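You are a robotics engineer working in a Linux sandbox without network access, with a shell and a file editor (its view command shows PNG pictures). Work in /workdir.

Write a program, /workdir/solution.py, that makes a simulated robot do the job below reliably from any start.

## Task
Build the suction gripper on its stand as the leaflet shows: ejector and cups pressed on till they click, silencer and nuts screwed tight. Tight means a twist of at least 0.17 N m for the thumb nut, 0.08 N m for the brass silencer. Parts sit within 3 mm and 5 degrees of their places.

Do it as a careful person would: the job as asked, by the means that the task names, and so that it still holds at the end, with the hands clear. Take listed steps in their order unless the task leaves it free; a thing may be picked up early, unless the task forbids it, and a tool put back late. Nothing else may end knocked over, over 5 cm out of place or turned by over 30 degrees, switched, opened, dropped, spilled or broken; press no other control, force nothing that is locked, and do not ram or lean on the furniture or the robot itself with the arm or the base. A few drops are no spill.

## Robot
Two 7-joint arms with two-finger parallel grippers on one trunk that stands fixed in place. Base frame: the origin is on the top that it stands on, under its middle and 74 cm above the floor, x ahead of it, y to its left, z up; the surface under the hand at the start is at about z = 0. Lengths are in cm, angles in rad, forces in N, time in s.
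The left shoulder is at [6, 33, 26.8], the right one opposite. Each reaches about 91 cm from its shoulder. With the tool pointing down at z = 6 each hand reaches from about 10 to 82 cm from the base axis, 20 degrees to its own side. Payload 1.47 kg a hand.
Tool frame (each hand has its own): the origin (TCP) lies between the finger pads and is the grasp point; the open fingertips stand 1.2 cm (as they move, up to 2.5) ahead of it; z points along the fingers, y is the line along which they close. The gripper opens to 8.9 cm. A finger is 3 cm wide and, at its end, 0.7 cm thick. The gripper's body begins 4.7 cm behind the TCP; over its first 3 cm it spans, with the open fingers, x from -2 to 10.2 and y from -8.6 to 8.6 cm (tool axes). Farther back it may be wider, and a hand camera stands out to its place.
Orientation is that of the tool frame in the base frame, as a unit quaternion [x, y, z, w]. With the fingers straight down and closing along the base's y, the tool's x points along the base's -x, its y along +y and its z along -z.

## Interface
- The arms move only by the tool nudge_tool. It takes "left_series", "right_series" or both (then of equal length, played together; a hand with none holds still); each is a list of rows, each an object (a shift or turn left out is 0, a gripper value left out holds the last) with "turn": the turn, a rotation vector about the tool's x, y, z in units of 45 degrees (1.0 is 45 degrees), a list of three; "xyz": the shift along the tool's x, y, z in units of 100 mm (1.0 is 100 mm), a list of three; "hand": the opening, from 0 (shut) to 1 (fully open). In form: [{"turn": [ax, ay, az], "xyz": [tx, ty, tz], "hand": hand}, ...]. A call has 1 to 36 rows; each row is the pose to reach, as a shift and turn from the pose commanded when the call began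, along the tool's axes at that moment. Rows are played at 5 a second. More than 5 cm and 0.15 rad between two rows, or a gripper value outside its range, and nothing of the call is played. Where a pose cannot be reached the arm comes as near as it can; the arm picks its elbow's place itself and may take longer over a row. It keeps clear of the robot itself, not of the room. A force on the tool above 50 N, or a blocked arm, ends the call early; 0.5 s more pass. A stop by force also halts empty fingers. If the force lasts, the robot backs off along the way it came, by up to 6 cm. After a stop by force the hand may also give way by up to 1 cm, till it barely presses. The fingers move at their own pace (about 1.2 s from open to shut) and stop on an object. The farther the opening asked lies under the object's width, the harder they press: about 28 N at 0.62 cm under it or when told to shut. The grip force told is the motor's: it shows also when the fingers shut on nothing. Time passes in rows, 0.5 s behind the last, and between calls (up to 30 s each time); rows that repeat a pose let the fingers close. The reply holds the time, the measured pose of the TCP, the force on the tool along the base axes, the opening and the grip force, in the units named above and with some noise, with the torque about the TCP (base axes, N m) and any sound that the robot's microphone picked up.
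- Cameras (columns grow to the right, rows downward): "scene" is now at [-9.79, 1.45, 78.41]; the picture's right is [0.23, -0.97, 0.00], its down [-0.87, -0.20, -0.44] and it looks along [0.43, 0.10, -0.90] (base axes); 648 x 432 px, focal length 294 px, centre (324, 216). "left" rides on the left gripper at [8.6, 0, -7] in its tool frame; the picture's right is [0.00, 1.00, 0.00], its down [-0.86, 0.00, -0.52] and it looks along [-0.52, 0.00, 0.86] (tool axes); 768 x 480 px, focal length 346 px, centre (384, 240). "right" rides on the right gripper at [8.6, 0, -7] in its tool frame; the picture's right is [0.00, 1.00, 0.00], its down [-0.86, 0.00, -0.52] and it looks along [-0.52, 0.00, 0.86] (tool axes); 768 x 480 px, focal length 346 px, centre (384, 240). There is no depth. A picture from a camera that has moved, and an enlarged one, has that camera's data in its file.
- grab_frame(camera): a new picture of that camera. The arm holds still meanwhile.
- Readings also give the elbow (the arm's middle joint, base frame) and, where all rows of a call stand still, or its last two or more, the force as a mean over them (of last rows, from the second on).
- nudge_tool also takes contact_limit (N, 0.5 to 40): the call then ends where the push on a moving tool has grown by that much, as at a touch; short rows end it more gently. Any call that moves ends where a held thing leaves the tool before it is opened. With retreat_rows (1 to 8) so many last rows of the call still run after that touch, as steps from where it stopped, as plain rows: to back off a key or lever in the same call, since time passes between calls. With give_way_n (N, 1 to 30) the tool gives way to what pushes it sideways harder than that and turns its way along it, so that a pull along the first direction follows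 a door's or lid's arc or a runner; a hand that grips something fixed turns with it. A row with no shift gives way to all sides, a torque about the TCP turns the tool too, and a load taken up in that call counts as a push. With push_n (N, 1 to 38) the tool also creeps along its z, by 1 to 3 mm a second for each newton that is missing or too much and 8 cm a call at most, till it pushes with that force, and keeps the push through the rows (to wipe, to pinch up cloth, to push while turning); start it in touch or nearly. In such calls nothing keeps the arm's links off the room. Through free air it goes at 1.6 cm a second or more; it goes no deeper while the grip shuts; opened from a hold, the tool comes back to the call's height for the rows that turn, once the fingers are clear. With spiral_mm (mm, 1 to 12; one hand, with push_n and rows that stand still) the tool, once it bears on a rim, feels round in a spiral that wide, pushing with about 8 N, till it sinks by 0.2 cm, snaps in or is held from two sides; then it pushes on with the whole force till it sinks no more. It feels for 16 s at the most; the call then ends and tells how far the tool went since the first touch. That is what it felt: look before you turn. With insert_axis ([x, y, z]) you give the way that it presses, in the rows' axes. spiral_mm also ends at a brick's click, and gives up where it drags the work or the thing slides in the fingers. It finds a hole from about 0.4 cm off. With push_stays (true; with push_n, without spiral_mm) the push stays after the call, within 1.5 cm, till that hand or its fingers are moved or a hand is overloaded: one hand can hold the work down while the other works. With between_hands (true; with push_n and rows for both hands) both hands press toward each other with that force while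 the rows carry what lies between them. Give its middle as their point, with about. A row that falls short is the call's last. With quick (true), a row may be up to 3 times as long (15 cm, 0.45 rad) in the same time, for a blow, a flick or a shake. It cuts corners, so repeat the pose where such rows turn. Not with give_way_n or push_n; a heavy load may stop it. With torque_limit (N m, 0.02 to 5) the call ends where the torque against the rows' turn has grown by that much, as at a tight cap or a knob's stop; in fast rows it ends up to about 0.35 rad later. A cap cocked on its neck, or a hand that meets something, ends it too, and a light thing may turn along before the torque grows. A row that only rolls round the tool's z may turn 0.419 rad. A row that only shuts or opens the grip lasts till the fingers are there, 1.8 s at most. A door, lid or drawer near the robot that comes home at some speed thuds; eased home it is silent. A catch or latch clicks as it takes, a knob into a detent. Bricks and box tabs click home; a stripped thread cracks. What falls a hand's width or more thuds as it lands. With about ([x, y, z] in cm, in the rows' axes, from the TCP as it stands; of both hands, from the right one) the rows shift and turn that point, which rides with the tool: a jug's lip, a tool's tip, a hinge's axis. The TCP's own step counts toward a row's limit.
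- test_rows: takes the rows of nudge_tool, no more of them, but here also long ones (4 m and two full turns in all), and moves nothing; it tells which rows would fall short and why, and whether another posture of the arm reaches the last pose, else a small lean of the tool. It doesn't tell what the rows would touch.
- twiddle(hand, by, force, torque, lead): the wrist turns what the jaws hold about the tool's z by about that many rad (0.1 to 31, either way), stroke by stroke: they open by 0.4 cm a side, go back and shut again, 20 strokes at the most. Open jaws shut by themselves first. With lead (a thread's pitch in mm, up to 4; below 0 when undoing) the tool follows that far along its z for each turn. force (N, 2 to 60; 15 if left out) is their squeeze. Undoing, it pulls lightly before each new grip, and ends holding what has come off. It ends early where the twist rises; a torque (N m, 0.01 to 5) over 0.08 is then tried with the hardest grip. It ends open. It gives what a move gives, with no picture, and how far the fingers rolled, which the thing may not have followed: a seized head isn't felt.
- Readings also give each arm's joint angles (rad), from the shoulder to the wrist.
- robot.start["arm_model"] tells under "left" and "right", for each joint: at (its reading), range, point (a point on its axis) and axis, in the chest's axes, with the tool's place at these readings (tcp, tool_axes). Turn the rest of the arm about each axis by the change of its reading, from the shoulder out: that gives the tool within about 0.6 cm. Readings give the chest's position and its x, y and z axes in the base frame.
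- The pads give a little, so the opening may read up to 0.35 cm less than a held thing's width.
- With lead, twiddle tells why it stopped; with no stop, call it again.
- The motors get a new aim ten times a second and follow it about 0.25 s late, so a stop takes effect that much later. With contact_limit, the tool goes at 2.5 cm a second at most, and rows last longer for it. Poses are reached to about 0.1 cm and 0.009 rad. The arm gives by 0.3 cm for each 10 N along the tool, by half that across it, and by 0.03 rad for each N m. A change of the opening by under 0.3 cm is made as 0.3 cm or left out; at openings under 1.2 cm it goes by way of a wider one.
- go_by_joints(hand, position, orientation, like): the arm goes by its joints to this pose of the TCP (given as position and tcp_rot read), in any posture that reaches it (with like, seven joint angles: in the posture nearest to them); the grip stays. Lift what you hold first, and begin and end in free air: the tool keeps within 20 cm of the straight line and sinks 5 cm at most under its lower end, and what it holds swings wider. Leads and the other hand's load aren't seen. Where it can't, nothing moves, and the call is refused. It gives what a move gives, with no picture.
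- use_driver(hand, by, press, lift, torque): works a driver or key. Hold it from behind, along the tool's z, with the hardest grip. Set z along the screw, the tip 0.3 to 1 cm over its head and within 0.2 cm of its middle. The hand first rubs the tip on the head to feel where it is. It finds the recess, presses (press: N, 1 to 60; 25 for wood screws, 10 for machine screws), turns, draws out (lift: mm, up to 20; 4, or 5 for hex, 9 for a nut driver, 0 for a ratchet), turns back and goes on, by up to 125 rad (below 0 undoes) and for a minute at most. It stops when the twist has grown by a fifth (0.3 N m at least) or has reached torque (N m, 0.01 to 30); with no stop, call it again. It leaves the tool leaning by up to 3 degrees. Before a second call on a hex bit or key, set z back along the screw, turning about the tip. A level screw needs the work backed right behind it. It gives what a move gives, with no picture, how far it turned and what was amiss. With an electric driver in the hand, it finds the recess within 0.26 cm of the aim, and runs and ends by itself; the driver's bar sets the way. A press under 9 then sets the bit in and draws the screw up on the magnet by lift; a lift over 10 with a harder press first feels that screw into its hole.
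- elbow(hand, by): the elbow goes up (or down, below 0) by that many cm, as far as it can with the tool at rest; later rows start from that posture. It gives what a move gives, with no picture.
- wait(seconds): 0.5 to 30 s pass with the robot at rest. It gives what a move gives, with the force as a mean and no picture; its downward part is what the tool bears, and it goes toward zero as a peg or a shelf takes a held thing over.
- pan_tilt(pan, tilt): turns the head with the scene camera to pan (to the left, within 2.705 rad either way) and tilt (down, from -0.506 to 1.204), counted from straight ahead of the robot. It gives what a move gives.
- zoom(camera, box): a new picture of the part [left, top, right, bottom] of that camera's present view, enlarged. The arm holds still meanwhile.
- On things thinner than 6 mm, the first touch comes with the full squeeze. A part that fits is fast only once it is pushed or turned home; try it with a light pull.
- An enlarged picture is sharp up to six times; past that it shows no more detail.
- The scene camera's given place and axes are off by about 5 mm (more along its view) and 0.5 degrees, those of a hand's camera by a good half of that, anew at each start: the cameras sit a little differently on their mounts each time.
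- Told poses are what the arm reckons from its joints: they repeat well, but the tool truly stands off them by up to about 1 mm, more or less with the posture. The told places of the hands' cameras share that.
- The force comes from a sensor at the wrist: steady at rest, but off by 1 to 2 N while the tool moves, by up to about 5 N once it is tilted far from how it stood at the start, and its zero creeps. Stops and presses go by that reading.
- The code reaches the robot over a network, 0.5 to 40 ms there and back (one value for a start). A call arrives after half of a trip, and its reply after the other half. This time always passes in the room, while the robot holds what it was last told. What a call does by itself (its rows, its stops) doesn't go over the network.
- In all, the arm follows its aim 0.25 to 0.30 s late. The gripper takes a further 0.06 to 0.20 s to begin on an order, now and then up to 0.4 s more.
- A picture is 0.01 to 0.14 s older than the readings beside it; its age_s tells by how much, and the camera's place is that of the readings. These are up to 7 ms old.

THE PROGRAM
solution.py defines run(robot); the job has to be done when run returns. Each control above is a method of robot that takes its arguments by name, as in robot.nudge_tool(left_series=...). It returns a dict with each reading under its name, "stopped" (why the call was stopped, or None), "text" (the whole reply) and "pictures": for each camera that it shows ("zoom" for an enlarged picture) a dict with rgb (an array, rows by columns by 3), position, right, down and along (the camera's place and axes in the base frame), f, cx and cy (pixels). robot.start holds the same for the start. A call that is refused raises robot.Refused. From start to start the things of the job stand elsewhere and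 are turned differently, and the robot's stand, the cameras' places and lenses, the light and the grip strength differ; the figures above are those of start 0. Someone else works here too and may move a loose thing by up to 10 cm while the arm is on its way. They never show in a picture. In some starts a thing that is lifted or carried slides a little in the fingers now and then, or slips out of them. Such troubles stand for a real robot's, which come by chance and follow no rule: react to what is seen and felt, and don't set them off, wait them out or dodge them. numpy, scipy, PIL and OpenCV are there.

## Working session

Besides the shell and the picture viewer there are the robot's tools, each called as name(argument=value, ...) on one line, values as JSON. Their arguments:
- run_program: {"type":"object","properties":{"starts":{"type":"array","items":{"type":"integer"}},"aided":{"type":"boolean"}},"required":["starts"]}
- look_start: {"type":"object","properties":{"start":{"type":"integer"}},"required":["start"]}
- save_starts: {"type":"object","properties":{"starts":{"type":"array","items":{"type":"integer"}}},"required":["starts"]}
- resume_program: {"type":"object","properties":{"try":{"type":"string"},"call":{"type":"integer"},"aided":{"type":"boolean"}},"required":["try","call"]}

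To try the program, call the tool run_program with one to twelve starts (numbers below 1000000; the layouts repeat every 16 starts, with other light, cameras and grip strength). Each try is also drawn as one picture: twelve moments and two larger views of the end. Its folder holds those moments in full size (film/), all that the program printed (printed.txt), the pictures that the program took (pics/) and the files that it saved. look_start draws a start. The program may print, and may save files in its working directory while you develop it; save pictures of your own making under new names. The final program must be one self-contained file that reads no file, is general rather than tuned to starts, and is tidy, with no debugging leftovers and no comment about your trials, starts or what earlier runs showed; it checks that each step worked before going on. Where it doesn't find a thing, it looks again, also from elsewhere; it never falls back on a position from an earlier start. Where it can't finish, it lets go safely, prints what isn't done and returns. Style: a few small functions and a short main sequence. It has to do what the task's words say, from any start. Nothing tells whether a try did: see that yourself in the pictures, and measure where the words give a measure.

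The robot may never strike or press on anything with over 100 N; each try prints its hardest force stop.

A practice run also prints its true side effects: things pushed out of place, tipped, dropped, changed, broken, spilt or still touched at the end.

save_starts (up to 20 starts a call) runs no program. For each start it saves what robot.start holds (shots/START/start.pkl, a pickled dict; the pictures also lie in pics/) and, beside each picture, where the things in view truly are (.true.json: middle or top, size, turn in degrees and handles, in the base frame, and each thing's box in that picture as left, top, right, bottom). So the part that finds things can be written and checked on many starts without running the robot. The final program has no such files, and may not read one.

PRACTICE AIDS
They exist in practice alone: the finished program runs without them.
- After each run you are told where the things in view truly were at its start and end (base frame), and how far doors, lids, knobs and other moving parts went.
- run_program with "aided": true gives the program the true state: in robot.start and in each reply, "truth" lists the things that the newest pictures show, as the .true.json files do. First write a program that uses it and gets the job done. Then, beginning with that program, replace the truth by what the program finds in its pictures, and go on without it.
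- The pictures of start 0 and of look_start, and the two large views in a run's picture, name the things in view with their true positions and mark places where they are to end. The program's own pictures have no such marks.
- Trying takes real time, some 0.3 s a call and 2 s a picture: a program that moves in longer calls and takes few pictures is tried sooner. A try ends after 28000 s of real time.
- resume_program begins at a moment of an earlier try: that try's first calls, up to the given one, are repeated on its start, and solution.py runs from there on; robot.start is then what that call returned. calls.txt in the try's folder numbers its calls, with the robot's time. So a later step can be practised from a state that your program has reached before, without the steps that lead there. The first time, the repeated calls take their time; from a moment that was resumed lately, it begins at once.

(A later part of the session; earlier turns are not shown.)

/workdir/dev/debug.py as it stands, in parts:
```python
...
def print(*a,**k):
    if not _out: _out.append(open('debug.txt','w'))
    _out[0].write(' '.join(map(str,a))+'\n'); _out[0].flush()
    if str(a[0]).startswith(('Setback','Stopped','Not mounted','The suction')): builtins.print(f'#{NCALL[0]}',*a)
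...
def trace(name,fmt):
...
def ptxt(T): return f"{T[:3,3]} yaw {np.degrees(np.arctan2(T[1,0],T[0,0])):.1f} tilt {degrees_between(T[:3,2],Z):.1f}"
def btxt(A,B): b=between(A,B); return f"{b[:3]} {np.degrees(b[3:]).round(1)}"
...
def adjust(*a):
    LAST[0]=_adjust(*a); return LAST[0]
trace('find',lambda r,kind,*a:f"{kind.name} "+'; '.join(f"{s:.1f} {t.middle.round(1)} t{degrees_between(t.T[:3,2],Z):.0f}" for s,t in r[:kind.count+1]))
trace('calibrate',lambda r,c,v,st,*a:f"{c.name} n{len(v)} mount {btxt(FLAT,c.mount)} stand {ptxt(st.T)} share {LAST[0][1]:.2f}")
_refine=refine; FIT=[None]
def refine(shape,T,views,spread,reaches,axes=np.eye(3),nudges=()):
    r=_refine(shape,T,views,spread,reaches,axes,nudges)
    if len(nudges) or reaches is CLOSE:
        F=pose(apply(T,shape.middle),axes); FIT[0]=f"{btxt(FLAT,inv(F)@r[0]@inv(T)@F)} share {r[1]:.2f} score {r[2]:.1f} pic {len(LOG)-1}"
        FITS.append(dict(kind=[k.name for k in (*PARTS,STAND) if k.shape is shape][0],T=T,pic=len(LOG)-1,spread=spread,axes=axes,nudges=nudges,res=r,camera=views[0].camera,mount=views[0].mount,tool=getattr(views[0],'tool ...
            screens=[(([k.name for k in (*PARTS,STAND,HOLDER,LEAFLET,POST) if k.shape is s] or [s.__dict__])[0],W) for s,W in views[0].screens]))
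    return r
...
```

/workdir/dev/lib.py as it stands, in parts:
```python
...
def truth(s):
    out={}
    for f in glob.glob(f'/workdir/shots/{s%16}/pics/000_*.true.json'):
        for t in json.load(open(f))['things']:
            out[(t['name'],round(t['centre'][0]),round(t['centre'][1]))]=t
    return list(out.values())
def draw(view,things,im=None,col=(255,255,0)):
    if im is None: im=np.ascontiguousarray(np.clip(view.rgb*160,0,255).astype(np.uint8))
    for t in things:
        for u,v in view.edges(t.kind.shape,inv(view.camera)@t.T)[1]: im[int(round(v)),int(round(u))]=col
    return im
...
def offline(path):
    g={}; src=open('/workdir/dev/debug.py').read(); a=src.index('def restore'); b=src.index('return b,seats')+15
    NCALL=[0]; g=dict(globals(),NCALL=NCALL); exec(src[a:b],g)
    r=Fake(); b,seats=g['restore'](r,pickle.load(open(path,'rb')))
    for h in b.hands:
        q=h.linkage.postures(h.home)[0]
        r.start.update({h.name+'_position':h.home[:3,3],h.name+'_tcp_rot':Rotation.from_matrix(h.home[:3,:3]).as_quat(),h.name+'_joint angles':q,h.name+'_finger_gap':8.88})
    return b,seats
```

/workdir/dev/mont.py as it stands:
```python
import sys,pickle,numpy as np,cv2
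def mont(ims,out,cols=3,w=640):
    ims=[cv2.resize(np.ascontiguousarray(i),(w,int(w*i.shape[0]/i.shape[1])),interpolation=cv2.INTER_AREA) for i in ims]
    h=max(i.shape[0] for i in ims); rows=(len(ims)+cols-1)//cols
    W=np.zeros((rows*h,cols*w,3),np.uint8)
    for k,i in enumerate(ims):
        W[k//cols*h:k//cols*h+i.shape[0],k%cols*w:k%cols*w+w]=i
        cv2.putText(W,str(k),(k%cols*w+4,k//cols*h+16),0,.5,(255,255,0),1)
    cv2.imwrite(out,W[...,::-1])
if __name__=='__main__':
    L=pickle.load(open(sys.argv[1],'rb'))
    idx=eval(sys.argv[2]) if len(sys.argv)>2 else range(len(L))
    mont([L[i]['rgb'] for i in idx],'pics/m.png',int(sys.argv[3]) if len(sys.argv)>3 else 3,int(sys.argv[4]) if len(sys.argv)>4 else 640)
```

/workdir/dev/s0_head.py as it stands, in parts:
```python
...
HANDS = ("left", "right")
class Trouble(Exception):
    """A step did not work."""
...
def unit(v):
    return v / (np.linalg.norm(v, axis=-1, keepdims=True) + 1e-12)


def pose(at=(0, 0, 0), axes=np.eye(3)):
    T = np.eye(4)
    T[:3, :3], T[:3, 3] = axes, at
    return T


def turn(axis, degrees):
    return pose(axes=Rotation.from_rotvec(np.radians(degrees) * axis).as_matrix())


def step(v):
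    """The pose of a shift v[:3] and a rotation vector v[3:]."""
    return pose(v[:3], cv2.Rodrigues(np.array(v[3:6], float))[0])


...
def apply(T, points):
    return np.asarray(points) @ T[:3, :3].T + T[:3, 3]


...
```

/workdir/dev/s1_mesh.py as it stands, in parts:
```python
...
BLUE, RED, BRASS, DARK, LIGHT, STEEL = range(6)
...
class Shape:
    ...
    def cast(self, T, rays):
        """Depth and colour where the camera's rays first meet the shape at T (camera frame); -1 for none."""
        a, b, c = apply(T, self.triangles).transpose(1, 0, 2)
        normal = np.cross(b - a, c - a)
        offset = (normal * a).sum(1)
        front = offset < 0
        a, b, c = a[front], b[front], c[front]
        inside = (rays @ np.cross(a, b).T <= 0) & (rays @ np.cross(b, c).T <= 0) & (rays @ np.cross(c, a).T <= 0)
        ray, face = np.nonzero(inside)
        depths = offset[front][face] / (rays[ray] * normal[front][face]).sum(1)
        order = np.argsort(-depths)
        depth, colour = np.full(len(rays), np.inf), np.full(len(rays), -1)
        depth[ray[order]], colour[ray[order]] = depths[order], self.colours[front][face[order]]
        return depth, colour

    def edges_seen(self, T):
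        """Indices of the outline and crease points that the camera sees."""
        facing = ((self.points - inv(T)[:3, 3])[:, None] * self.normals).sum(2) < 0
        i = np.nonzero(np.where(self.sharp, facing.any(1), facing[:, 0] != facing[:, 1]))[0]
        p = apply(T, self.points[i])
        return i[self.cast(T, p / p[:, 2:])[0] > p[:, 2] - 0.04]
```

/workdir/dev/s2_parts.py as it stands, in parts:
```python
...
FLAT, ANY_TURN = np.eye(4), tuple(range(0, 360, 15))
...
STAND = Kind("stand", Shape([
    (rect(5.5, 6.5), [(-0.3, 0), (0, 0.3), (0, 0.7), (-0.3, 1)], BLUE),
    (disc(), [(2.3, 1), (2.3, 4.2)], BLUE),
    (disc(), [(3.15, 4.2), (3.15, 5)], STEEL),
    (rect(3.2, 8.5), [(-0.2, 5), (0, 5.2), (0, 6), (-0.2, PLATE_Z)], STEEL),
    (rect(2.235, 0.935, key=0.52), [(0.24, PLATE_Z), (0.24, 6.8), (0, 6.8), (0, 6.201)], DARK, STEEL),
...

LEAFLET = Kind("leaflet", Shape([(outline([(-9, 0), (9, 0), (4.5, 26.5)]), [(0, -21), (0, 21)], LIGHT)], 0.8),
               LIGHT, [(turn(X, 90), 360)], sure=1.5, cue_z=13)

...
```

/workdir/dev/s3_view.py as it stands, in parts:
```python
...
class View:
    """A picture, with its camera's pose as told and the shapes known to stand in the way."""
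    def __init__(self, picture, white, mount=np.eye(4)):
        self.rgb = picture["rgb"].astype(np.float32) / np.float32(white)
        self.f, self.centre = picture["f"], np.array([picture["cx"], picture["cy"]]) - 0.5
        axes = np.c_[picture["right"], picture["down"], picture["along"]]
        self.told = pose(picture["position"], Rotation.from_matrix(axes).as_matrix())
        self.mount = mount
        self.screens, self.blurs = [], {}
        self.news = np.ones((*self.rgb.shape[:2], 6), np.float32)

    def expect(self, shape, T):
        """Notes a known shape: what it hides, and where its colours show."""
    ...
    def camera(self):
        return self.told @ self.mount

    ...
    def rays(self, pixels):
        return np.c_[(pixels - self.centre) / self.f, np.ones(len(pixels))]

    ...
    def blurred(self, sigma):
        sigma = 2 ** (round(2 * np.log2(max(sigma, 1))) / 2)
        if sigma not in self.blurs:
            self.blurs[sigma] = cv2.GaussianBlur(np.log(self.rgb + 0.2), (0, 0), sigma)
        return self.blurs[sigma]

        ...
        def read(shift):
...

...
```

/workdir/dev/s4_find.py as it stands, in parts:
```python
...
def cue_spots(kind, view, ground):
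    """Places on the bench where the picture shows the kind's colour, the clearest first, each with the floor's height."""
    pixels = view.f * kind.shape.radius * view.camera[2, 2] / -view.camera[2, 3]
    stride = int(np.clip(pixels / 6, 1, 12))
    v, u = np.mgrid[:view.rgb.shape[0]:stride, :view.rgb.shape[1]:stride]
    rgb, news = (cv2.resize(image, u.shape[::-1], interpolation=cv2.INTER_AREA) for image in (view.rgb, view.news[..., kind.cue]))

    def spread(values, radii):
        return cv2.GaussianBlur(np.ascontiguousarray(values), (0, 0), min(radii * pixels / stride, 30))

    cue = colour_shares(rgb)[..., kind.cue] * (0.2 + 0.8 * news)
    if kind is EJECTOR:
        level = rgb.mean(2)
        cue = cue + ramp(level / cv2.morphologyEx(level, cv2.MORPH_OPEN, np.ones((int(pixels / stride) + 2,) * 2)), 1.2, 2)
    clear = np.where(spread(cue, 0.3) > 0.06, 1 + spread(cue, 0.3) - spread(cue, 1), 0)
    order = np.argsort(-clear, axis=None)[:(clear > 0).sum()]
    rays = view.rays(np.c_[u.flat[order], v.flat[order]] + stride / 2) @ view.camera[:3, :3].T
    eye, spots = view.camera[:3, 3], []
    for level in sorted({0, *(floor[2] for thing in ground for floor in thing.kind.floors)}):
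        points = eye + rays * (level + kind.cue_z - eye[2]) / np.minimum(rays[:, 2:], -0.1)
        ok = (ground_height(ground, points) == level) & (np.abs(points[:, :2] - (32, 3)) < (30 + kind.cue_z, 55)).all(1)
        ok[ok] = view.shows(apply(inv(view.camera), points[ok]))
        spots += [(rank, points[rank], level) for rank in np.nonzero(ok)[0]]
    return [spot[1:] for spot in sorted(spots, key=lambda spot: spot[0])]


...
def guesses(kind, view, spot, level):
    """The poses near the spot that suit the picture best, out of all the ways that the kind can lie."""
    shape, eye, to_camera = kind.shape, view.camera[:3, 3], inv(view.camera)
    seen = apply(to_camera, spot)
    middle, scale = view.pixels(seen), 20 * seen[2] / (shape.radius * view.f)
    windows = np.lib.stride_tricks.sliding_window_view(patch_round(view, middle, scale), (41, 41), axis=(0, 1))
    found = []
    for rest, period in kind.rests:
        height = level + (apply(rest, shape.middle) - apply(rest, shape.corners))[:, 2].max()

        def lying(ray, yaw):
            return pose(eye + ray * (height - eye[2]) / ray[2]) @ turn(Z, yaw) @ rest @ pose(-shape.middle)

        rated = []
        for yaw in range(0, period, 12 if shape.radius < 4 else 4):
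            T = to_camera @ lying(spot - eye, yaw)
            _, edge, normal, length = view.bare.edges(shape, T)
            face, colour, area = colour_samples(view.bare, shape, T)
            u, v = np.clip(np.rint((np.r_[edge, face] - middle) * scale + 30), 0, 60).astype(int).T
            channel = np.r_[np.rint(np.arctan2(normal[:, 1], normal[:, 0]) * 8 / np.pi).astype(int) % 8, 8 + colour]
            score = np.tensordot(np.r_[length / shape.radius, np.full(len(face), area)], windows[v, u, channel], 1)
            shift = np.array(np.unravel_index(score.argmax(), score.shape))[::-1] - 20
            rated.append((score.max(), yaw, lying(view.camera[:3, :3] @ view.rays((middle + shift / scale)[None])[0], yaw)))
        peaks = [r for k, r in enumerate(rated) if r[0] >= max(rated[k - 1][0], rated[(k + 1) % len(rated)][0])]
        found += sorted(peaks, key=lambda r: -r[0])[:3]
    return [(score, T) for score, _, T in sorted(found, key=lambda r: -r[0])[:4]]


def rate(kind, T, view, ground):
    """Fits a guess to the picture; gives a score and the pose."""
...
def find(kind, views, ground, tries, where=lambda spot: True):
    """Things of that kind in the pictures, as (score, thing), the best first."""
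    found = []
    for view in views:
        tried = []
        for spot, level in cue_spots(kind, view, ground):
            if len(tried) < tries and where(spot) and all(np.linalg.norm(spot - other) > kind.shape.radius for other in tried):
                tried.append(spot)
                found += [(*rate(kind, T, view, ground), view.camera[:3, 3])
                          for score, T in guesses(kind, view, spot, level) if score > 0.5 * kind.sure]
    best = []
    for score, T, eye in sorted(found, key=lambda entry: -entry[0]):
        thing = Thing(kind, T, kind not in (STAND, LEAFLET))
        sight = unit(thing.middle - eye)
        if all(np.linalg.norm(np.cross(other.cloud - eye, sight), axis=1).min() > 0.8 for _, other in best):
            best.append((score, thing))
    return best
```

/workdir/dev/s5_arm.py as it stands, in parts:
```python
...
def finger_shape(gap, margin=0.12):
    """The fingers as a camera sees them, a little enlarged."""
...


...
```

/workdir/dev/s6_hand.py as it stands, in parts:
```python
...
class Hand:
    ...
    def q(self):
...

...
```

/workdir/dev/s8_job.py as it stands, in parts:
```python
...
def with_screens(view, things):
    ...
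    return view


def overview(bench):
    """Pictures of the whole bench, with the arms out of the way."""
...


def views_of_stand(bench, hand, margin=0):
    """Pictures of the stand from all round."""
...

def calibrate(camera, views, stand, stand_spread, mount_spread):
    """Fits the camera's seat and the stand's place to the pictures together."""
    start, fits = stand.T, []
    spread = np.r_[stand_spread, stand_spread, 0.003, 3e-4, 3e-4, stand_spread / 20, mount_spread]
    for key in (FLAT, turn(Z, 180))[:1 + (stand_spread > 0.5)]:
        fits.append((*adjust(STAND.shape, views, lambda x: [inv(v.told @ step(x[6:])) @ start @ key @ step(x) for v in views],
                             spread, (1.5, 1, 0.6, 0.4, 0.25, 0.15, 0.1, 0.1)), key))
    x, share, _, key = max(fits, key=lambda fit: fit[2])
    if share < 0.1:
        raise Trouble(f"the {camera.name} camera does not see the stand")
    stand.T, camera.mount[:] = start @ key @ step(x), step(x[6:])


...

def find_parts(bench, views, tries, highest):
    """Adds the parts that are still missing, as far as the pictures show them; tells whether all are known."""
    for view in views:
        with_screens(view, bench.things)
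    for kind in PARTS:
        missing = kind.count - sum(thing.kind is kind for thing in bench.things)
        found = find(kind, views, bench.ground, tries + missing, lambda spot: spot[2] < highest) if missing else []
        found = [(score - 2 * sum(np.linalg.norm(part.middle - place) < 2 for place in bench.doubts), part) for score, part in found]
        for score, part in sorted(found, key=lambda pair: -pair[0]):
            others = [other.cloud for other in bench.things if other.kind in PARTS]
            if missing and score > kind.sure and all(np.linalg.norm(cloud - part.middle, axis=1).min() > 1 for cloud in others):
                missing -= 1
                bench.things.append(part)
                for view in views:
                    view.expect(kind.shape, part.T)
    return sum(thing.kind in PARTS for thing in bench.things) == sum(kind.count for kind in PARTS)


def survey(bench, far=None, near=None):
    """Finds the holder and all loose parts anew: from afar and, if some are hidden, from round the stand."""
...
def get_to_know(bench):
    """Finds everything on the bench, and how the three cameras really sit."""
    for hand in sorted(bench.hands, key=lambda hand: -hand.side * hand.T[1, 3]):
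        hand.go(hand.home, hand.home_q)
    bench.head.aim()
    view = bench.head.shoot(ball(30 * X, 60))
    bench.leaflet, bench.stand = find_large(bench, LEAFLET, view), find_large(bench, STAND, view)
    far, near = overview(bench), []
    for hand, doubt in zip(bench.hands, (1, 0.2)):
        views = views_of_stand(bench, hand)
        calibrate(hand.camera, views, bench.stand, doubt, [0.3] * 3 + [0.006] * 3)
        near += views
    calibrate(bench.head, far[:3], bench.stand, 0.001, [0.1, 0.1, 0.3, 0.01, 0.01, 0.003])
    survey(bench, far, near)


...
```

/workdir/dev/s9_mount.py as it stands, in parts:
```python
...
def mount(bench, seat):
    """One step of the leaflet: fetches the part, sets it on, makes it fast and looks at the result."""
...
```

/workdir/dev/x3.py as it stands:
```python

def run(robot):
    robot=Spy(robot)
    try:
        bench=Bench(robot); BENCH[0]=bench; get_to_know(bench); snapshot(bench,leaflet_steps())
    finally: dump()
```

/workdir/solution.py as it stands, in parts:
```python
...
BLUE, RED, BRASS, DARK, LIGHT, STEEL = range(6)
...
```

```bash
cd /workdir/dev; python3 - <<'EOF'
def sub(f,a,b,n=1):
    s=open(f).read(); assert s.count(a)>=1,(f,a); assert n==0 or s.count(a)==n,(f,a,s.count(a)); open(f,'w').write(s.replace(a,b))
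sub('s1_mesh.py','''        a, b, c = apply(T, self.triangles).transpose(1, 0, 2)
        normal = np.cross(b - a, c - a)
        offset = (normal * a).sum(1)
        front = offset < 0
        a, b, c = a[front], b[front], c[front]
        inside = (rays @ np.cross(a, b).T <= 0) & (rays @ np.cross(b, c).T <= 0) & (rays @ np.cross(c, a).T <= 0)
        ray, face = np.nonzero(inside)
        depths = offset[front][face] / (rays[ray] * normal[front][face]).sum(1)
        order = np.argsort(-depths)
        depth, colour = np.full(len(rays), np.inf), np.full(len(rays), -1)
        depth[ray[order]], colour[ray[order]] = depths[order], self.colours[front][face[order]]
        return depth, colour
''','''        depth, colour = np.full(len(rays), np.inf), np.full(len(rays), -1)
        middle = apply(T, self.middle)
        near = np.nonzero(middle @ middle - (unit(rays) @ middle) ** 2 < self.radius ** 2)[0]
        if len(near):
            a, b, c = apply(T, self.triangles).transpose(1, 0, 2)
            normal = np.cross(b - a, c - a)
            offset = (normal * a).sum(1)
            front = np.nonzero(offset < 0)[0]
            sides = [np.cross(p[front], q[front]).T for p, q in ((a, b), (b, c), (c, a))]
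            for some in np.array_split(near, len(near) // 1000 + 1):
                ray, face = np.nonzero(np.all([rays[some] @ side <= 0 for side in sides], axis=0))
                ray, face = some[ray], front[face]
                depths = offset[face] / (rays[ray] * normal[face]).sum(1)
                order = np.argsort(-depths)
                depth[ray[order]], colour[ray[order]] = depths[order], self.colours[face[order]]
        return depth, colour
''')
sub('s3_view.py','self.news = np.ones((*self.rgb.shape[:2], 6), np.float32)','self.news = np.ones((*self.rgb.shape[:2], 6), np.uint8)      # 0 where a known thing has that colour')
sub('s3_view.py','''            self.blurs[sigma] = cv2.GaussianBlur(np.log(self.rgb + 0.2), (0, 0), sigma)
''','''            self.blurs = dict([*self.blurs.items()][-1:])
            self.blurs[sigma] = cv2.GaussianBlur(cv2.log(self.rgb + 0.2), (0, 0), sigma)
''')
sub('s4_find.py','''    rgb, news = (cv2.resize(image, u.shape[::-1], interpolation=cv2.INTER_AREA) for image in (view.rgb, view.news[..., kind.cue]))''',
'''    rgb, news = (cv2.resize(np.float32(image), u.shape[::-1], interpolation=cv2.INTER_AREA)
                 for image in (view.rgb, view.news[..., kind.cue]))''')
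EOF
time OMP_NUM_THREADS=1 timeout 550 python3 m1.py
cat > c10.py <<'EOF'
from lib import *
ims=[]
for s in (2,1,5,8):
    if s==8: continue
    L=pickle.load(open(f'/workdir/runs/017_start{s}/log.pkl','rb'))
    bench,seats=offline(glob.glob(f'/workdir/runs/017_start{s}/state_*.pkl')[0])
    v=View(L[0],bench.head.white); ims.append(draw(v,[bench.leaflet,bench.stand],col=(255,0,0)))
    v=View(L[7],bench.hands[0].camera.white,bench.hands[0].camera.mount); ims.append(draw(v,[bench.stand],col=(255,0,0)))
mont(ims[::2]+ims[1::2],'/workdir/pics/m.png',3,648)
EOF
OMP_NUM_THREADS=1 timeout 550 python3 c10.py
```

```text
start 10 MB peak 10 now
loaded 88 MB peak 83 now
[(432, 648, 3), (432, 648, 3), (432, 648, 3), (432, 648, 3), (480, 768, 3), (480, 768, 3), (480, 768, 3), (480, 768, 3), (480, 768, 3), (480, 768, 3), (480, 768, 3), (480, 768, 3), (480, 768, 3), (480, 768, 3), (432, 648, 3)]
log 97 MB peak 97 now
views 211 MB peak 211 now
cal 251 MB peak 251 now
cal 285 MB peak 285 now
find 331 MB peak 321 now
[0, 1, 1, 1, 2, 1, 2, 2, 2, 2, 2, 2, 2, 2, 0]
real	0m26.362s
user	0m26.096s
sys	0m0.195s
```

View /workdir/pics/m.png

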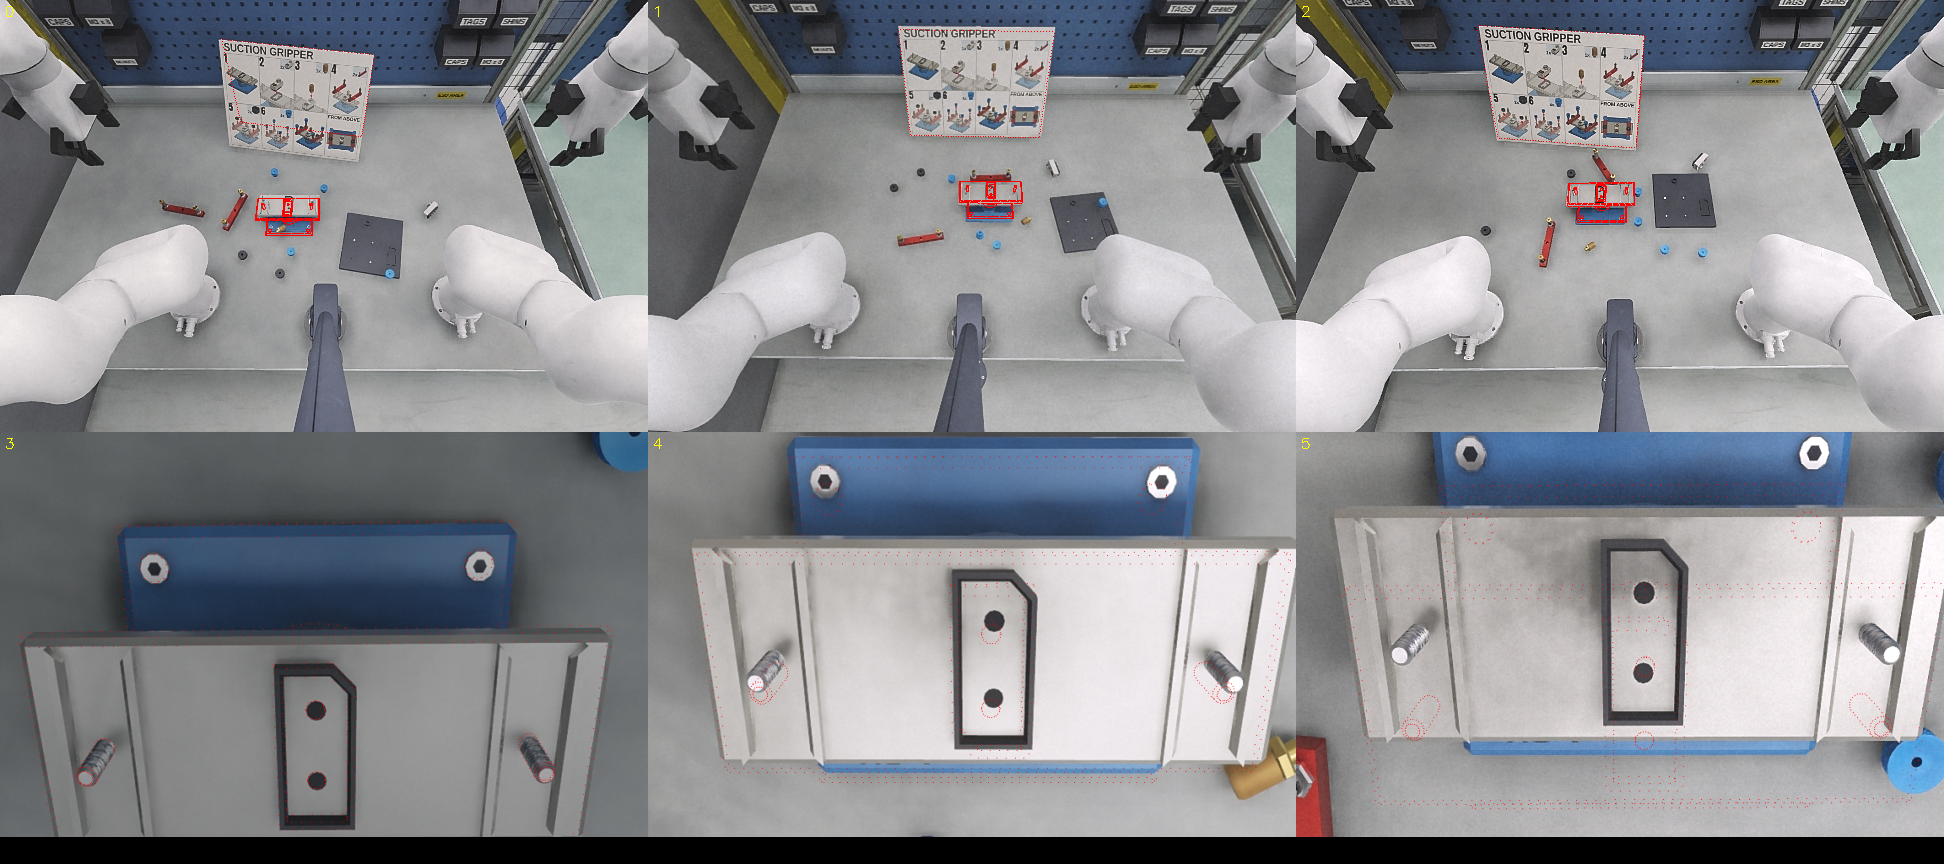

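```bash
cd /workdir/dev; python3 - <<'EOF'
def sub(f,a,b,n=1):
    s=open(f).read(); assert s.count(a)>=1,(f,a); assert n==0 or s.count(a)==n,(f,a,s.count(a)); open(f,'w').write(s.replace(a,b))
s=open('s8_job.py').read()
a=s.index('def calibrate('); b=s.index('def find_parts(')
s=s[:a]+'''def calibrate(camera, views, T, stand_spread, mount_spread):
    """Fits the camera's seat and the stand's pose to the pictures together; gives that pose and the share of edges met."""
    spread = np.r_[stand_spread, stand_spread, 0.003, 3e-4, 3e-4, stand_spread / 20, mount_spread]
    x, share, _ = adjust(STAND.shape, views, lambda x: [inv(v.told @ step(x[6:])) @ T @ step(x) for v in views],
                         spread, (1.5, 1, 0.6, 0.4, 0.25, 0.15, 0.1, 0.1))
    camera.mount[:] = step(x[6:])
    return T @ step(x), share


def calibrate_hand(bench, hand):
    """Looks at the stand from all round to learn its exact place and the seat of the hand's camera; gives the pictures."""
    views = views_of_stand(bench, hand)
    for shift in sorted(product(range(-3, 4), range(-3, 4), [0]), key=np.linalg.norm):
        T, share = calibrate(hand.camera, views, pose(shift) @ bench.stand.T, 1, [0.3] * 3 + [0.006] * 3)
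        if share > 0.33:
            bench.stand.T = T
            return views
    raise Trouble(f"the {hand.name} camera does not see the stand")


def find_large(bench, kind, view):
    found = find(kind, [with_screens(view, bench.things)], [], 25 if kind is LEAFLET else 6)
    if not found or found[0][0] < kind.sure:
        raise Trouble(f"the {kind.name} is not to be seen")
    bench.things.append(found[0][1])
    return found[0][1]


'''+s[b:]
a=s.index('    far, near = overview(bench), []'); b=s.index('    survey(bench, far, near)')
s=s[:a]+'''    far, near = overview(bench), [view for hand in bench.hands for view in calibrate_hand(bench, hand)]
    bench.stand.T = max((refine(STAND.shape, bench.stand.T @ key, near, (0.1, 0.1, 0.003, 3e-4, 3e-4, 0.01), (0.2, 0.15, 0.15))
                         for key in (FLAT, turn(Z, 180))), key=lambda fit: fit[2])[0]
    calibrate(bench.head, far[:3], bench.stand.T, 0.001, [0.1, 0.1, 0.3, 0.01, 0.01, 0.003])
    bench.leaflet.T = rate(LEAFLET, bench.leaflet.T, view.bare, [])[1]
'''+s[b:]
open('s8_job.py','w').write(s)
sub('s4_find.py','''            if len(tried) < tries and where(spot) and all(np.linalg.norm(spot - other) > kind.shape.radius for other in tried):''',
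'''            if len(tried) < tries and where(spot) and all(np.linalg.norm(spot - other) > spacing for other in tried):''')
sub('s4_find.py','''    found = []
    for view in views:
        tried = []''','''    found, spacing = [], min(kind.shape.radius, 10)
    for view in views:
        tried = []''')
sub('debug.py','''trace('calibrate',lambda r,c,v,st,*a:f"{c.name} n{len(v)} mount {btxt(FLAT,c.mount)} stand {ptxt(st.T)} share {LAST[0][1]:.2f}")''','''trace('calibrate',lambda r,c,v,st,*a:f"{c.name} n{len(v)} mount {btxt(FLAT,c.mount)} stand {ptxt(r[0])} share {r[1]:.2f}")''')
EOF
cat > t4.py <<'EOF'
from lib import *
import lib
class B: pass
sets=[(s,f'/workdir/runs/017_start{s}') for s in (1,2,3,5,6,7)]+[(s,f'/workdir/runs/012_start{s}') for s in (0,10)]
for s,d in sets:
    L=pickle.load(open(d+'/log.pkl','rb')); bench,seats=offline(d+'/state_36.pkl')
    C={c.name:c for c in (bench.head,*[h.camera for h in bench.hands])}
    for c in C.values(): c.mount[:]=np.eye(4)
    V=[View(p,C[p['hand']].white,C[p['hand']].mount) for p in L[:14]]
    for v,p in zip(V,L):
        if p['hand']!='scene': h=bench.hands[p['hand']=='right']; v.expect(finger_shape(8.88),v.told@inv(h.lens))
    bench.things=bench.things[:3]; t=time.time()
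    f=find(LEAFLET,[with_screens(View(L[0],C['scene'].white),bench.things)],[],25); tl=time.time()-t
    bench.leaflet,bench.stand=find_large(bench,LEAFLET,V[0]),find_large(bench,STAND,V[0]); s0=bench.stand.middle
    for h,vs in zip(bench.hands,(V[6:10],V[10:14])):
        lib.views_of_stand=lambda b,h:vs; t=time.time(); calibrate_hand(bench,h); print('   ',h.name,bench.stand.middle,'%.1fs'%(time.time()-t),end='')
    fits=[refine(STAND.shape, bench.stand.T @ key, V[6:14], (0.1, 0.1, 0.003, 3e-4, 3e-4, 0.01), (0.2, 0.15, 0.15)) for key in (FLAT, turn(Z, 180))]
    print([(round(f[0][0,0]),round(f[1],3),round(f[2],2)) for f in fits]); bench.stand.T=max(fits,key=lambda f:f[2])[0]
    sh=calibrate(bench.head, V[1:4], bench.stand.T, 0.001, [0.1, 0.1, 0.3, 0.01, 0.01, 0.003])[1]
    sc,T=rate(LEAFLET, bench.leaflet.T, V[0].bare, [])
    print(s,'stand0',s0,'head share %.2f'%sh,'leaflet',[(round(a,1),b.middle[:2]) for a,b in f[:2]],'%.1fs'%tl,'->',round(sc,1),apply(T,LEAFLET.shape.middle)[:2],[t['centre'][:2] for t in truth(s) if t['name']=='leaflet'],flush=True)
for s in (8,9,11,13,14):
    V,D=survey(s); print(s,[(p['hand'],round(p['f'])) for p in D['log']][:3])
    v=[v for v in V if v.f<400][0] if any(v.f<400 for v in V) else None
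    if v is not None and v.told[2,3]>60: print([(round(a,1),b.middle[:2]) for a,b in find(LEAFLET,[v],[],25)[:2]],[t['centre'][:2] for t in truth(s) if t['name']=='leaflet'])
EOF
OMP_NUM_THREADS=1 timeout 550 python3 t4.py 2>&1 | sed 's/np.float64//g; s/array//g'
```

```text
    left [35.   -5.06  4.35] 1.6s    right [34.94 -4.99  4.35] 0.3s[(-1, (0.412), (45.76)), (1, (0.423), (47.83))]
1 stand0 [33.73 -4.62  4.35] head share 0.22 leaflet [((3.1), ([68.54, -0.88])), ((2.1), ([ 50.55, -39.66]))] 3.4s -> 1.7 [69.64 -1.38] [[69.6, -1.2]]
    left [29.92 10.    4.35] 0.3s    right [29.94 10.03  4.35] 0.3s[(-1, (0.518), (67.14)), (1, (0.534), (70.07))]
2 stand0 [30.91  9.76  4.35] head share 0.24 leaflet [((3.1), ([64.1 ,  8.33])), ((1.5), ([48.99, 30.48]))] 3.4s -> 1.7 [62.06  8.94] [[61.2, 9.1]]
    left [34.97 15.01  4.35] 0.3s    right [35.01 14.9   4.35] 0.3s[(-1, (0.451), (55.27)), (1, (0.463), (57.46))]
3 stand0 [34.69 15.13  4.35] head share 0.24 leaflet [((3.7), ([66.66, 23.09])), ((2.0), ([ 51.18, -18.9 ]))] 3.3s -> 2.1 [66.73 22.9 ] [[66.9, 22.9]]
    left [34.97  5.07  4.35] 1.6s    right [34.92  4.95  4.35] 0.3s[(-1, (0.444), (48.3)), (1, (0.456), (50.62))]
5 stand0 [33.13  5.3   4.35] head share 0.08 leaflet [((4.2), ([64.19, 15.59])), ((2.3), ([ 49.68, -25.81]))] 3.4s -> 2.7 [64.12 15.07] [[65.5, 14.9]]
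    left [34.91  5.08  4.35] 0.4s    right [34.99  4.94  4.35] 0.3s[(-1, (0.372), (38.96)), (1, (0.382), (40.82))]
6 stand0 [34.8   5.09  4.35] head share 0.21 leaflet [((3.7), ([66.69, -2.31])), ((2.1), ([51.63, 37.17]))] 3.5s -> 1.8 [66.05 -2.42] [[66.3, -2.4]]
    left [35.04  0.18  4.35] 0.3s    right [35.04 -0.03  4.35] 0.3s[(-1, (0.504), (63.59)), (1, (0.516), (65.92))]
7 stand0 [34.83 -0.18  4.35] head share 0.22 leaflet [((3.6), ([65.78,  8.68])), ((2.4), ([ 51.8 , -31.75]))] 3.6s -> 2.0 [65.86  8.68] [[65.9, 8.7]]
    left [24.97 14.96  4.35] 0.3s    right [25.07 15.06  4.35] 0.3s[(-1, (0.402), (42.49)), (1, (0.414), (44.83))]
0 stand0 [24.54 14.01  4.35] head share 0.22 leaflet [((3.0), ([57.05, 22.64])), ((2.2), ([ 43.95, -19.77]))] 3.5s -> 2.2 [57.03 23.83] [[57.2, 23.6]]
    left [30.04  0.09  4.35] 0.3s    right [29.93 -0.08  4.35] 0.3s[(1, (0.356), (36.99)), (-1, (0.344), (34.68))]
10 stand0 [29.45  0.04  4.35] head share 0.22 leaflet [((3.9), ([62.01, -0.06])), ((1.5), ([47.41, 22.79]))] 3.5s -> 2.2 [62.5  -0.07] [[62.8, -0.2]]
8 [('scene', 263), ('scene', 738), ('scene', 738)]
[((3.2), ([62.54, 12.04])), ((2.4), ([ 48.07, -28.68]))] [[60.4, 13.0]]
9 [('scene', 293), ('scene', 741), ('scene', 741)]
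[((3.1), ([65.39,  7.58])), ((2.0), ([ 50.26, -32.74]))] [[65.6, 6.6]]
11 [('scene', 275), ('scene', 737), ('scene', 737)]
[((3.8), ([55.86,  6.17])), ((2.1), ([ 48.48, -35.14]))] [[55.8, 7.1]]
13 [('scene', 289), ('scene', 743), ('scene', 740)]
[((4.0), ([61.93, 19.53])), ((2.3), ([ 56.07, -22.77]))] [[62.8, 19.2]]
14 [('scene', 278), ('scene', 742), ('scene', 739)]
[((4.1), ([67.24, -0.94])), ((2.0), ([21.2 , 38.37]))] [[67.2, -1.2]]
```

```bash
cd /workdir/dev; python3 - <<'EOF'
def sub(f,a,b,n=1):
    s=open(f).read(); assert s.count(a)>=1,(f,a); assert n==0 or s.count(a)==n,(f,a,s.count(a)); open(f,'w').write(s.replace(a,b))
s=open('s8_job.py').read()
a=s.index('def calibrate('); b=s.index('def find_large(')
s=s[:a]+'''def calibrate(camera, views, stand, spread, enough):
    """Fits the stand's pose (six numbers) and the camera's seat (six more) to the pictures, till enough edges are met."""
    spread, vague = np.array(spread), [0, 1] if camera.name in HANDS else [9, 10]
    for shift in sorted(product(range(-3, 4), repeat=2), key=np.linalg.norm):
        start = np.zeros(12)
        start[vague] = shift * spread[vague]
        x, share, _ = adjust(STAND.shape, views, lambda x: [inv(v.told @ step((start + x)[6:])) @ stand.T @ step(start + x) for v in views],
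                             spread, (1.5, 1, 0.6, 0.4, 0.25, 0.15, 0.1, 0.1))
        if share > enough:
            stand.T, camera.mount[:] = stand.T @ step(start + x), step((start + x)[6:])
            return
    raise Trouble(f"the {camera.name} camera does not see the stand")


'''+s[b:]
a=s.index('    far, near = overview(bench), ['); b=s.index('    bench.stand.T = max(')
s=s[:a]+'''    far, near = overview(bench), []
    for hand in bench.hands:
        views = views_of_stand(bench, hand)
        calibrate(hand.camera, views, bench.stand, [1, 1, 0.003, 3e-4, 3e-4, 0.05] + [0.3] * 3 + [0.006] * 3, 0.3)
        near += views
'''+s[b:]
s=s.replace("    calibrate(bench.head, far[:3], bench.stand.T, 0.001, [0.1, 0.1, 0.3, 0.01, 0.01, 0.003])","    calibrate(bench.head, far[:3], bench.stand, [1e-4] * 6 + [0.1, 0.1, 0.3, 0.01, 0.01, 0.003], 0.15)")
open('s8_job.py','w').write(s)
sub('debug.py','''stand {ptxt(r[0])} share {r[1]:.2f}")''','''stand {ptxt(st.T)} share {LAST[0][1]:.2f}")''')
EOF
cat > t4.py <<'EOF'
from lib import *
import lib
_adj=lib.adjust; SH=[]
def adj(*a):
    r=_adj(*a); SH.append(round(r[1],2)); return r
lib.adjust=adj
if len(sys.argv)>1: LEAFLET.shape.colours[:]=STEEL; LEAFLET.sure=.3
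sets=[(s,f'/workdir/runs/017_start{s}') for s in (1,2,3,5,6,7)]+[(s,f'/workdir/runs/012_start{s}') for s in (0,10)]
for s,d in sets:
    L=pickle.load(open(d+'/log.pkl','rb')); bench,seats=offline(d+'/state_36.pkl')
    C={c.name:c for c in (bench.head,*[h.camera for h in bench.hands])}
    for c in C.values(): c.mount[:]=np.eye(4)
    V=[View(p,C[p['hand']].white,C[p['hand']].mount) for p in L[:14]]
    for v,p in zip(V,L):
        if p['hand']!='scene': h=bench.hands[p['hand']=='right']; v.expect(finger_shape(8.88),v.told@inv(h.lens))
    bench.things=bench.things[:3]; t=time.time()
    f=find(LEAFLET,[with_screens(View(L[0],C['scene'].white),bench.things)],[],25); tl=time.time()-t
    bench.leaflet,bench.stand=find_large(bench,LEAFLET,V[0]),find_large(bench,STAND,V[0]); s0=bench.stand.middle
    SH.clear()
    for h,vs in zip(bench.hands,(V[6:10],V[10:14])):
        calibrate(h.camera, vs, bench.stand, [1, 1, 0.003, 3e-4, 3e-4, 0.05] + [0.3] * 3 + [0.006] * 3, 0.3)
    calibrate(bench.head, V[1:4], bench.stand, [1e-4] * 6 + [0.1, 0.1, 0.3, 0.01, 0.01, 0.003], 0.15); print(SH,bench.stand.middle)
    sc,T=rate(LEAFLET, bench.leaflet.T, V[0].bare, [])
    print(s,'leaflet',[(round(a,1),b.middle[:2]) for a,b in f[:2]],'%.1fs'%tl,'->',round(sc,1),apply(T,LEAFLET.shape.middle)[:2],[t['centre'][:2] for t in truth(s) if t['name']=='leaflet'],flush=True)
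for s in (8,9,11,13,14):
    V,D=survey(s)
    print(s,[(round(a,1),b.middle[:2]) for a,b in find(LEAFLET,[V[0]],[],25)[:2]],[t['centre'][:2] for t in truth(s) if t['name']=='leaflet'])
EOF
OMP_NUM_THREADS=1 timeout 550 python3 t4.py 1 2>&1 | sed 's/np.float64//g; s/array//g'
```

```text
[(0.11), (0.56), (0.55), (0.21)] [34.94 -4.99  4.35]
1 leaflet [((1.5), ([70.4 , -1.65])), ((0.3), ([ 50.52, -39.67]))] 3.4s -> 1.7 [69.63 -1.35] [[69.6, -1.2]]
[(0.54), (0.5), (0.23)] [29.94 10.03  4.35]
2 leaflet [((1.6), ([64.1 ,  8.33])), ((0.9), ([ 92.73, -78.91]))] 3.2s -> 1.9 [62.09  9.01] [[61.2, 9.1]]
[(0.54), (0.52), (0.24)] [35.02 14.9   4.35]
3 leaflet [((2.1), ([66.66, 23.09])), ((1.5), ([ 99.47, -53.12]))] 3.3s -> 2.2 [66.77 22.92] [[66.9, 22.9]]
[(0.09), (0.56), (0.55), (0.15), (0.05), (0.16)] [34.92  4.95  4.35]
5 leaflet [((2.7), ([64.19, 15.59])), ((0.6), ([ 49.68, -25.81]))] 3.3s -> 2.4 [65.33 16.14] [[65.5, 14.9]]
[(0.5), (0.52), (0.2)] [34.99  4.94  4.35]
6 leaflet [((2.1), ([66.69, -2.31])), ((0.4), ([ 92.43, -62.12]))] 3.3s -> 1.6 [66.26 -2.5 ] [[66.3, -2.4]]
[(0.53), (0.61), (0.21)] [35.04 -0.03  4.35]
7 leaflet [((2.1), ([65.78,  8.68])), ((0.6), ([ 51.8 , -31.76]))] 3.3s -> 2.1 [65.85  8.71] [[65.9, 8.7]]
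[(0.6), (0.52), (0.21)] [25.07 15.06  4.35]
0 leaflet [((1.7), ([57.11, 22.66])), ((0.5), ([ 43.95, -19.77]))] 3.3s -> 2.3 [57.05 23.81] [[57.2, 23.6]]
[(0.53), (0.51), (0.22)] [29.93 -0.08  4.35]
10 leaflet [((2.1), ([61.99, -0.05])), ((0.6), ([20.  , 79.04]))] 3.5s -> 2.2 [62.49 -0.08] [[62.8, -0.2]]
8 [((1.5), ([62.54, 12.04])), ((0.7), ([ 93.58, -72.35]))] [[60.4, 13.0]]
9 [((1.4), ([65.4 ,  7.53])), ((0.3), ([ 90.87, -75.75]))] [[65.6, 6.6]]
11 [((2.2), ([55.86,  6.17])), ((0.3), ([ 48.46, -35.21]))] [[55.8, 7.1]]
13 [((2.4), ([61.92, 19.53])), ((0.9), ([ 87. , -75.1]))] [[62.8, 19.2]]
14 [((2.5), ([67.24, -0.94])), ((0.4), ([ 92.16, -82.21]))] [[67.2, -1.2]]
```

```bash
cd /workdir/dev; python3 - <<'EOF'
def sub(f,a,b,n=1):
    s=open(f).read(); assert s.count(a)>=1,(f,a); assert n==0 or s.count(a)==n,(f,a,s.count(a)); open(f,'w').write(s.replace(a,b))
s=open('s8_job.py').read()
a=s.index('def calibrate('); b=s.index('def find_parts(')
s=s[:a]+'''def calibrate(camera, views, stand, spread, enough):
    """Fits the stand's pose (six numbers) and the camera's seat (six more) to the pictures, till enough edges are met."""
    spread, vague, fits = np.array(spread), [0, 1] if camera.name in HANDS else [9, 10], []
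    for shift in sorted(product(range(-3, 4), repeat=2), key=np.linalg.norm):
        start = np.zeros(12)
        start[vague] = shift * spread[vague]

        def place(x):
            return [inv(view.told @ step((start + x)[6:])) @ stand.T @ step(start + x) for view in views]

        x, share, _ = adjust(STAND.shape, views, place, spread, (1.5, 1, 0.6, 0.4, 0.25, 0.15, 0.1, 0.1))
        fits.append((share, start + x))
        if share > enough:
            break
    share, x = max(fits, key=lambda fit: fit[0])
    if share < enough / 2:
        raise Trouble(f"the {camera.name} camera does not see the stand")
    stand.T, camera.mount[:] = stand.T @ step(x), step(x[6:])


def find_large(bench, kind, view):
    for score, thing in find(kind, [with_screens(view, bench.things)], [], 25 if kind is LEAFLET else 6):
        if score > kind.sure and thing.middle[0] < 80 and abs(thing.middle[1]) < 50:
            bench.things.append(thing)
            return thing
    raise Trouble(f"the {kind.name} is not to be seen")


'''+s[b:]
s=s.replace("[0.006] * 3, 0.3)","[0.006] * 3, 0.45)").replace("0.01, 0.01, 0.003], 0.15)","0.01, 0.01, 0.003], 0.2)")
open('s8_job.py','w').write(s)
sub('s2_parts.py','''(0, 21)], LIGHT)], 0.8),
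               LIGHT, [(turn(X, 90), 360)], sure=1.5, cue_z=13)''','''(0, 21)], STEEL)], 0.8),
               LIGHT, [(turn(X, 90), 360)], sure=0.6, cue_z=13)''')
EOF
sed -i 's/, 0.3)$/, 0.45)/; s/0.003\], 0.15)/0.003], 0.2)/; s/print(SH,bench.stand.middle)/print(SH,bench.stand.middle,between(FLAT,bench.head.mount))/; s/for s in (1,2,3,5,6,7)/for s in (5,6)/; s/for s in (8,9,11,13,14)/for s in ()/; s/for s in (0,10)/for s in ()/' t4.py; OMP_NUM_THREADS=1 timeout 550 python3 t4.py 2>&1 | sed 's/np.float64//g; s/array//g'
cat s[0-9]_*.py debug.py x3.py > ../solution.py
```

```text
[(0.09), (0.56), (0.55), (0.15), (0.05), (0.16), (0.08), (0.24)] [34.92  4.95  4.35] [ 0.02 -0.03  0.2   0.02  0.01  0.  ]
5 leaflet [((2.7), ([64.19, 15.59])), ((0.6), ([ 49.68, -25.81]))] 3.3s -> 2.9 [65.29 15.03] [[65.5, 14.9]]
[(0.5), (0.52), (0.2)] [34.99  4.94  4.35] [-0.02  0.04 -0.18  0.    0.   -0.  ]
6 leaflet [((2.1), ([66.69, -2.31])), ((0.4), ([ 92.43, -62.12]))] 3.9s -> 1.6 [66.26 -2.5 ] [[66.3, -2.4]]
```

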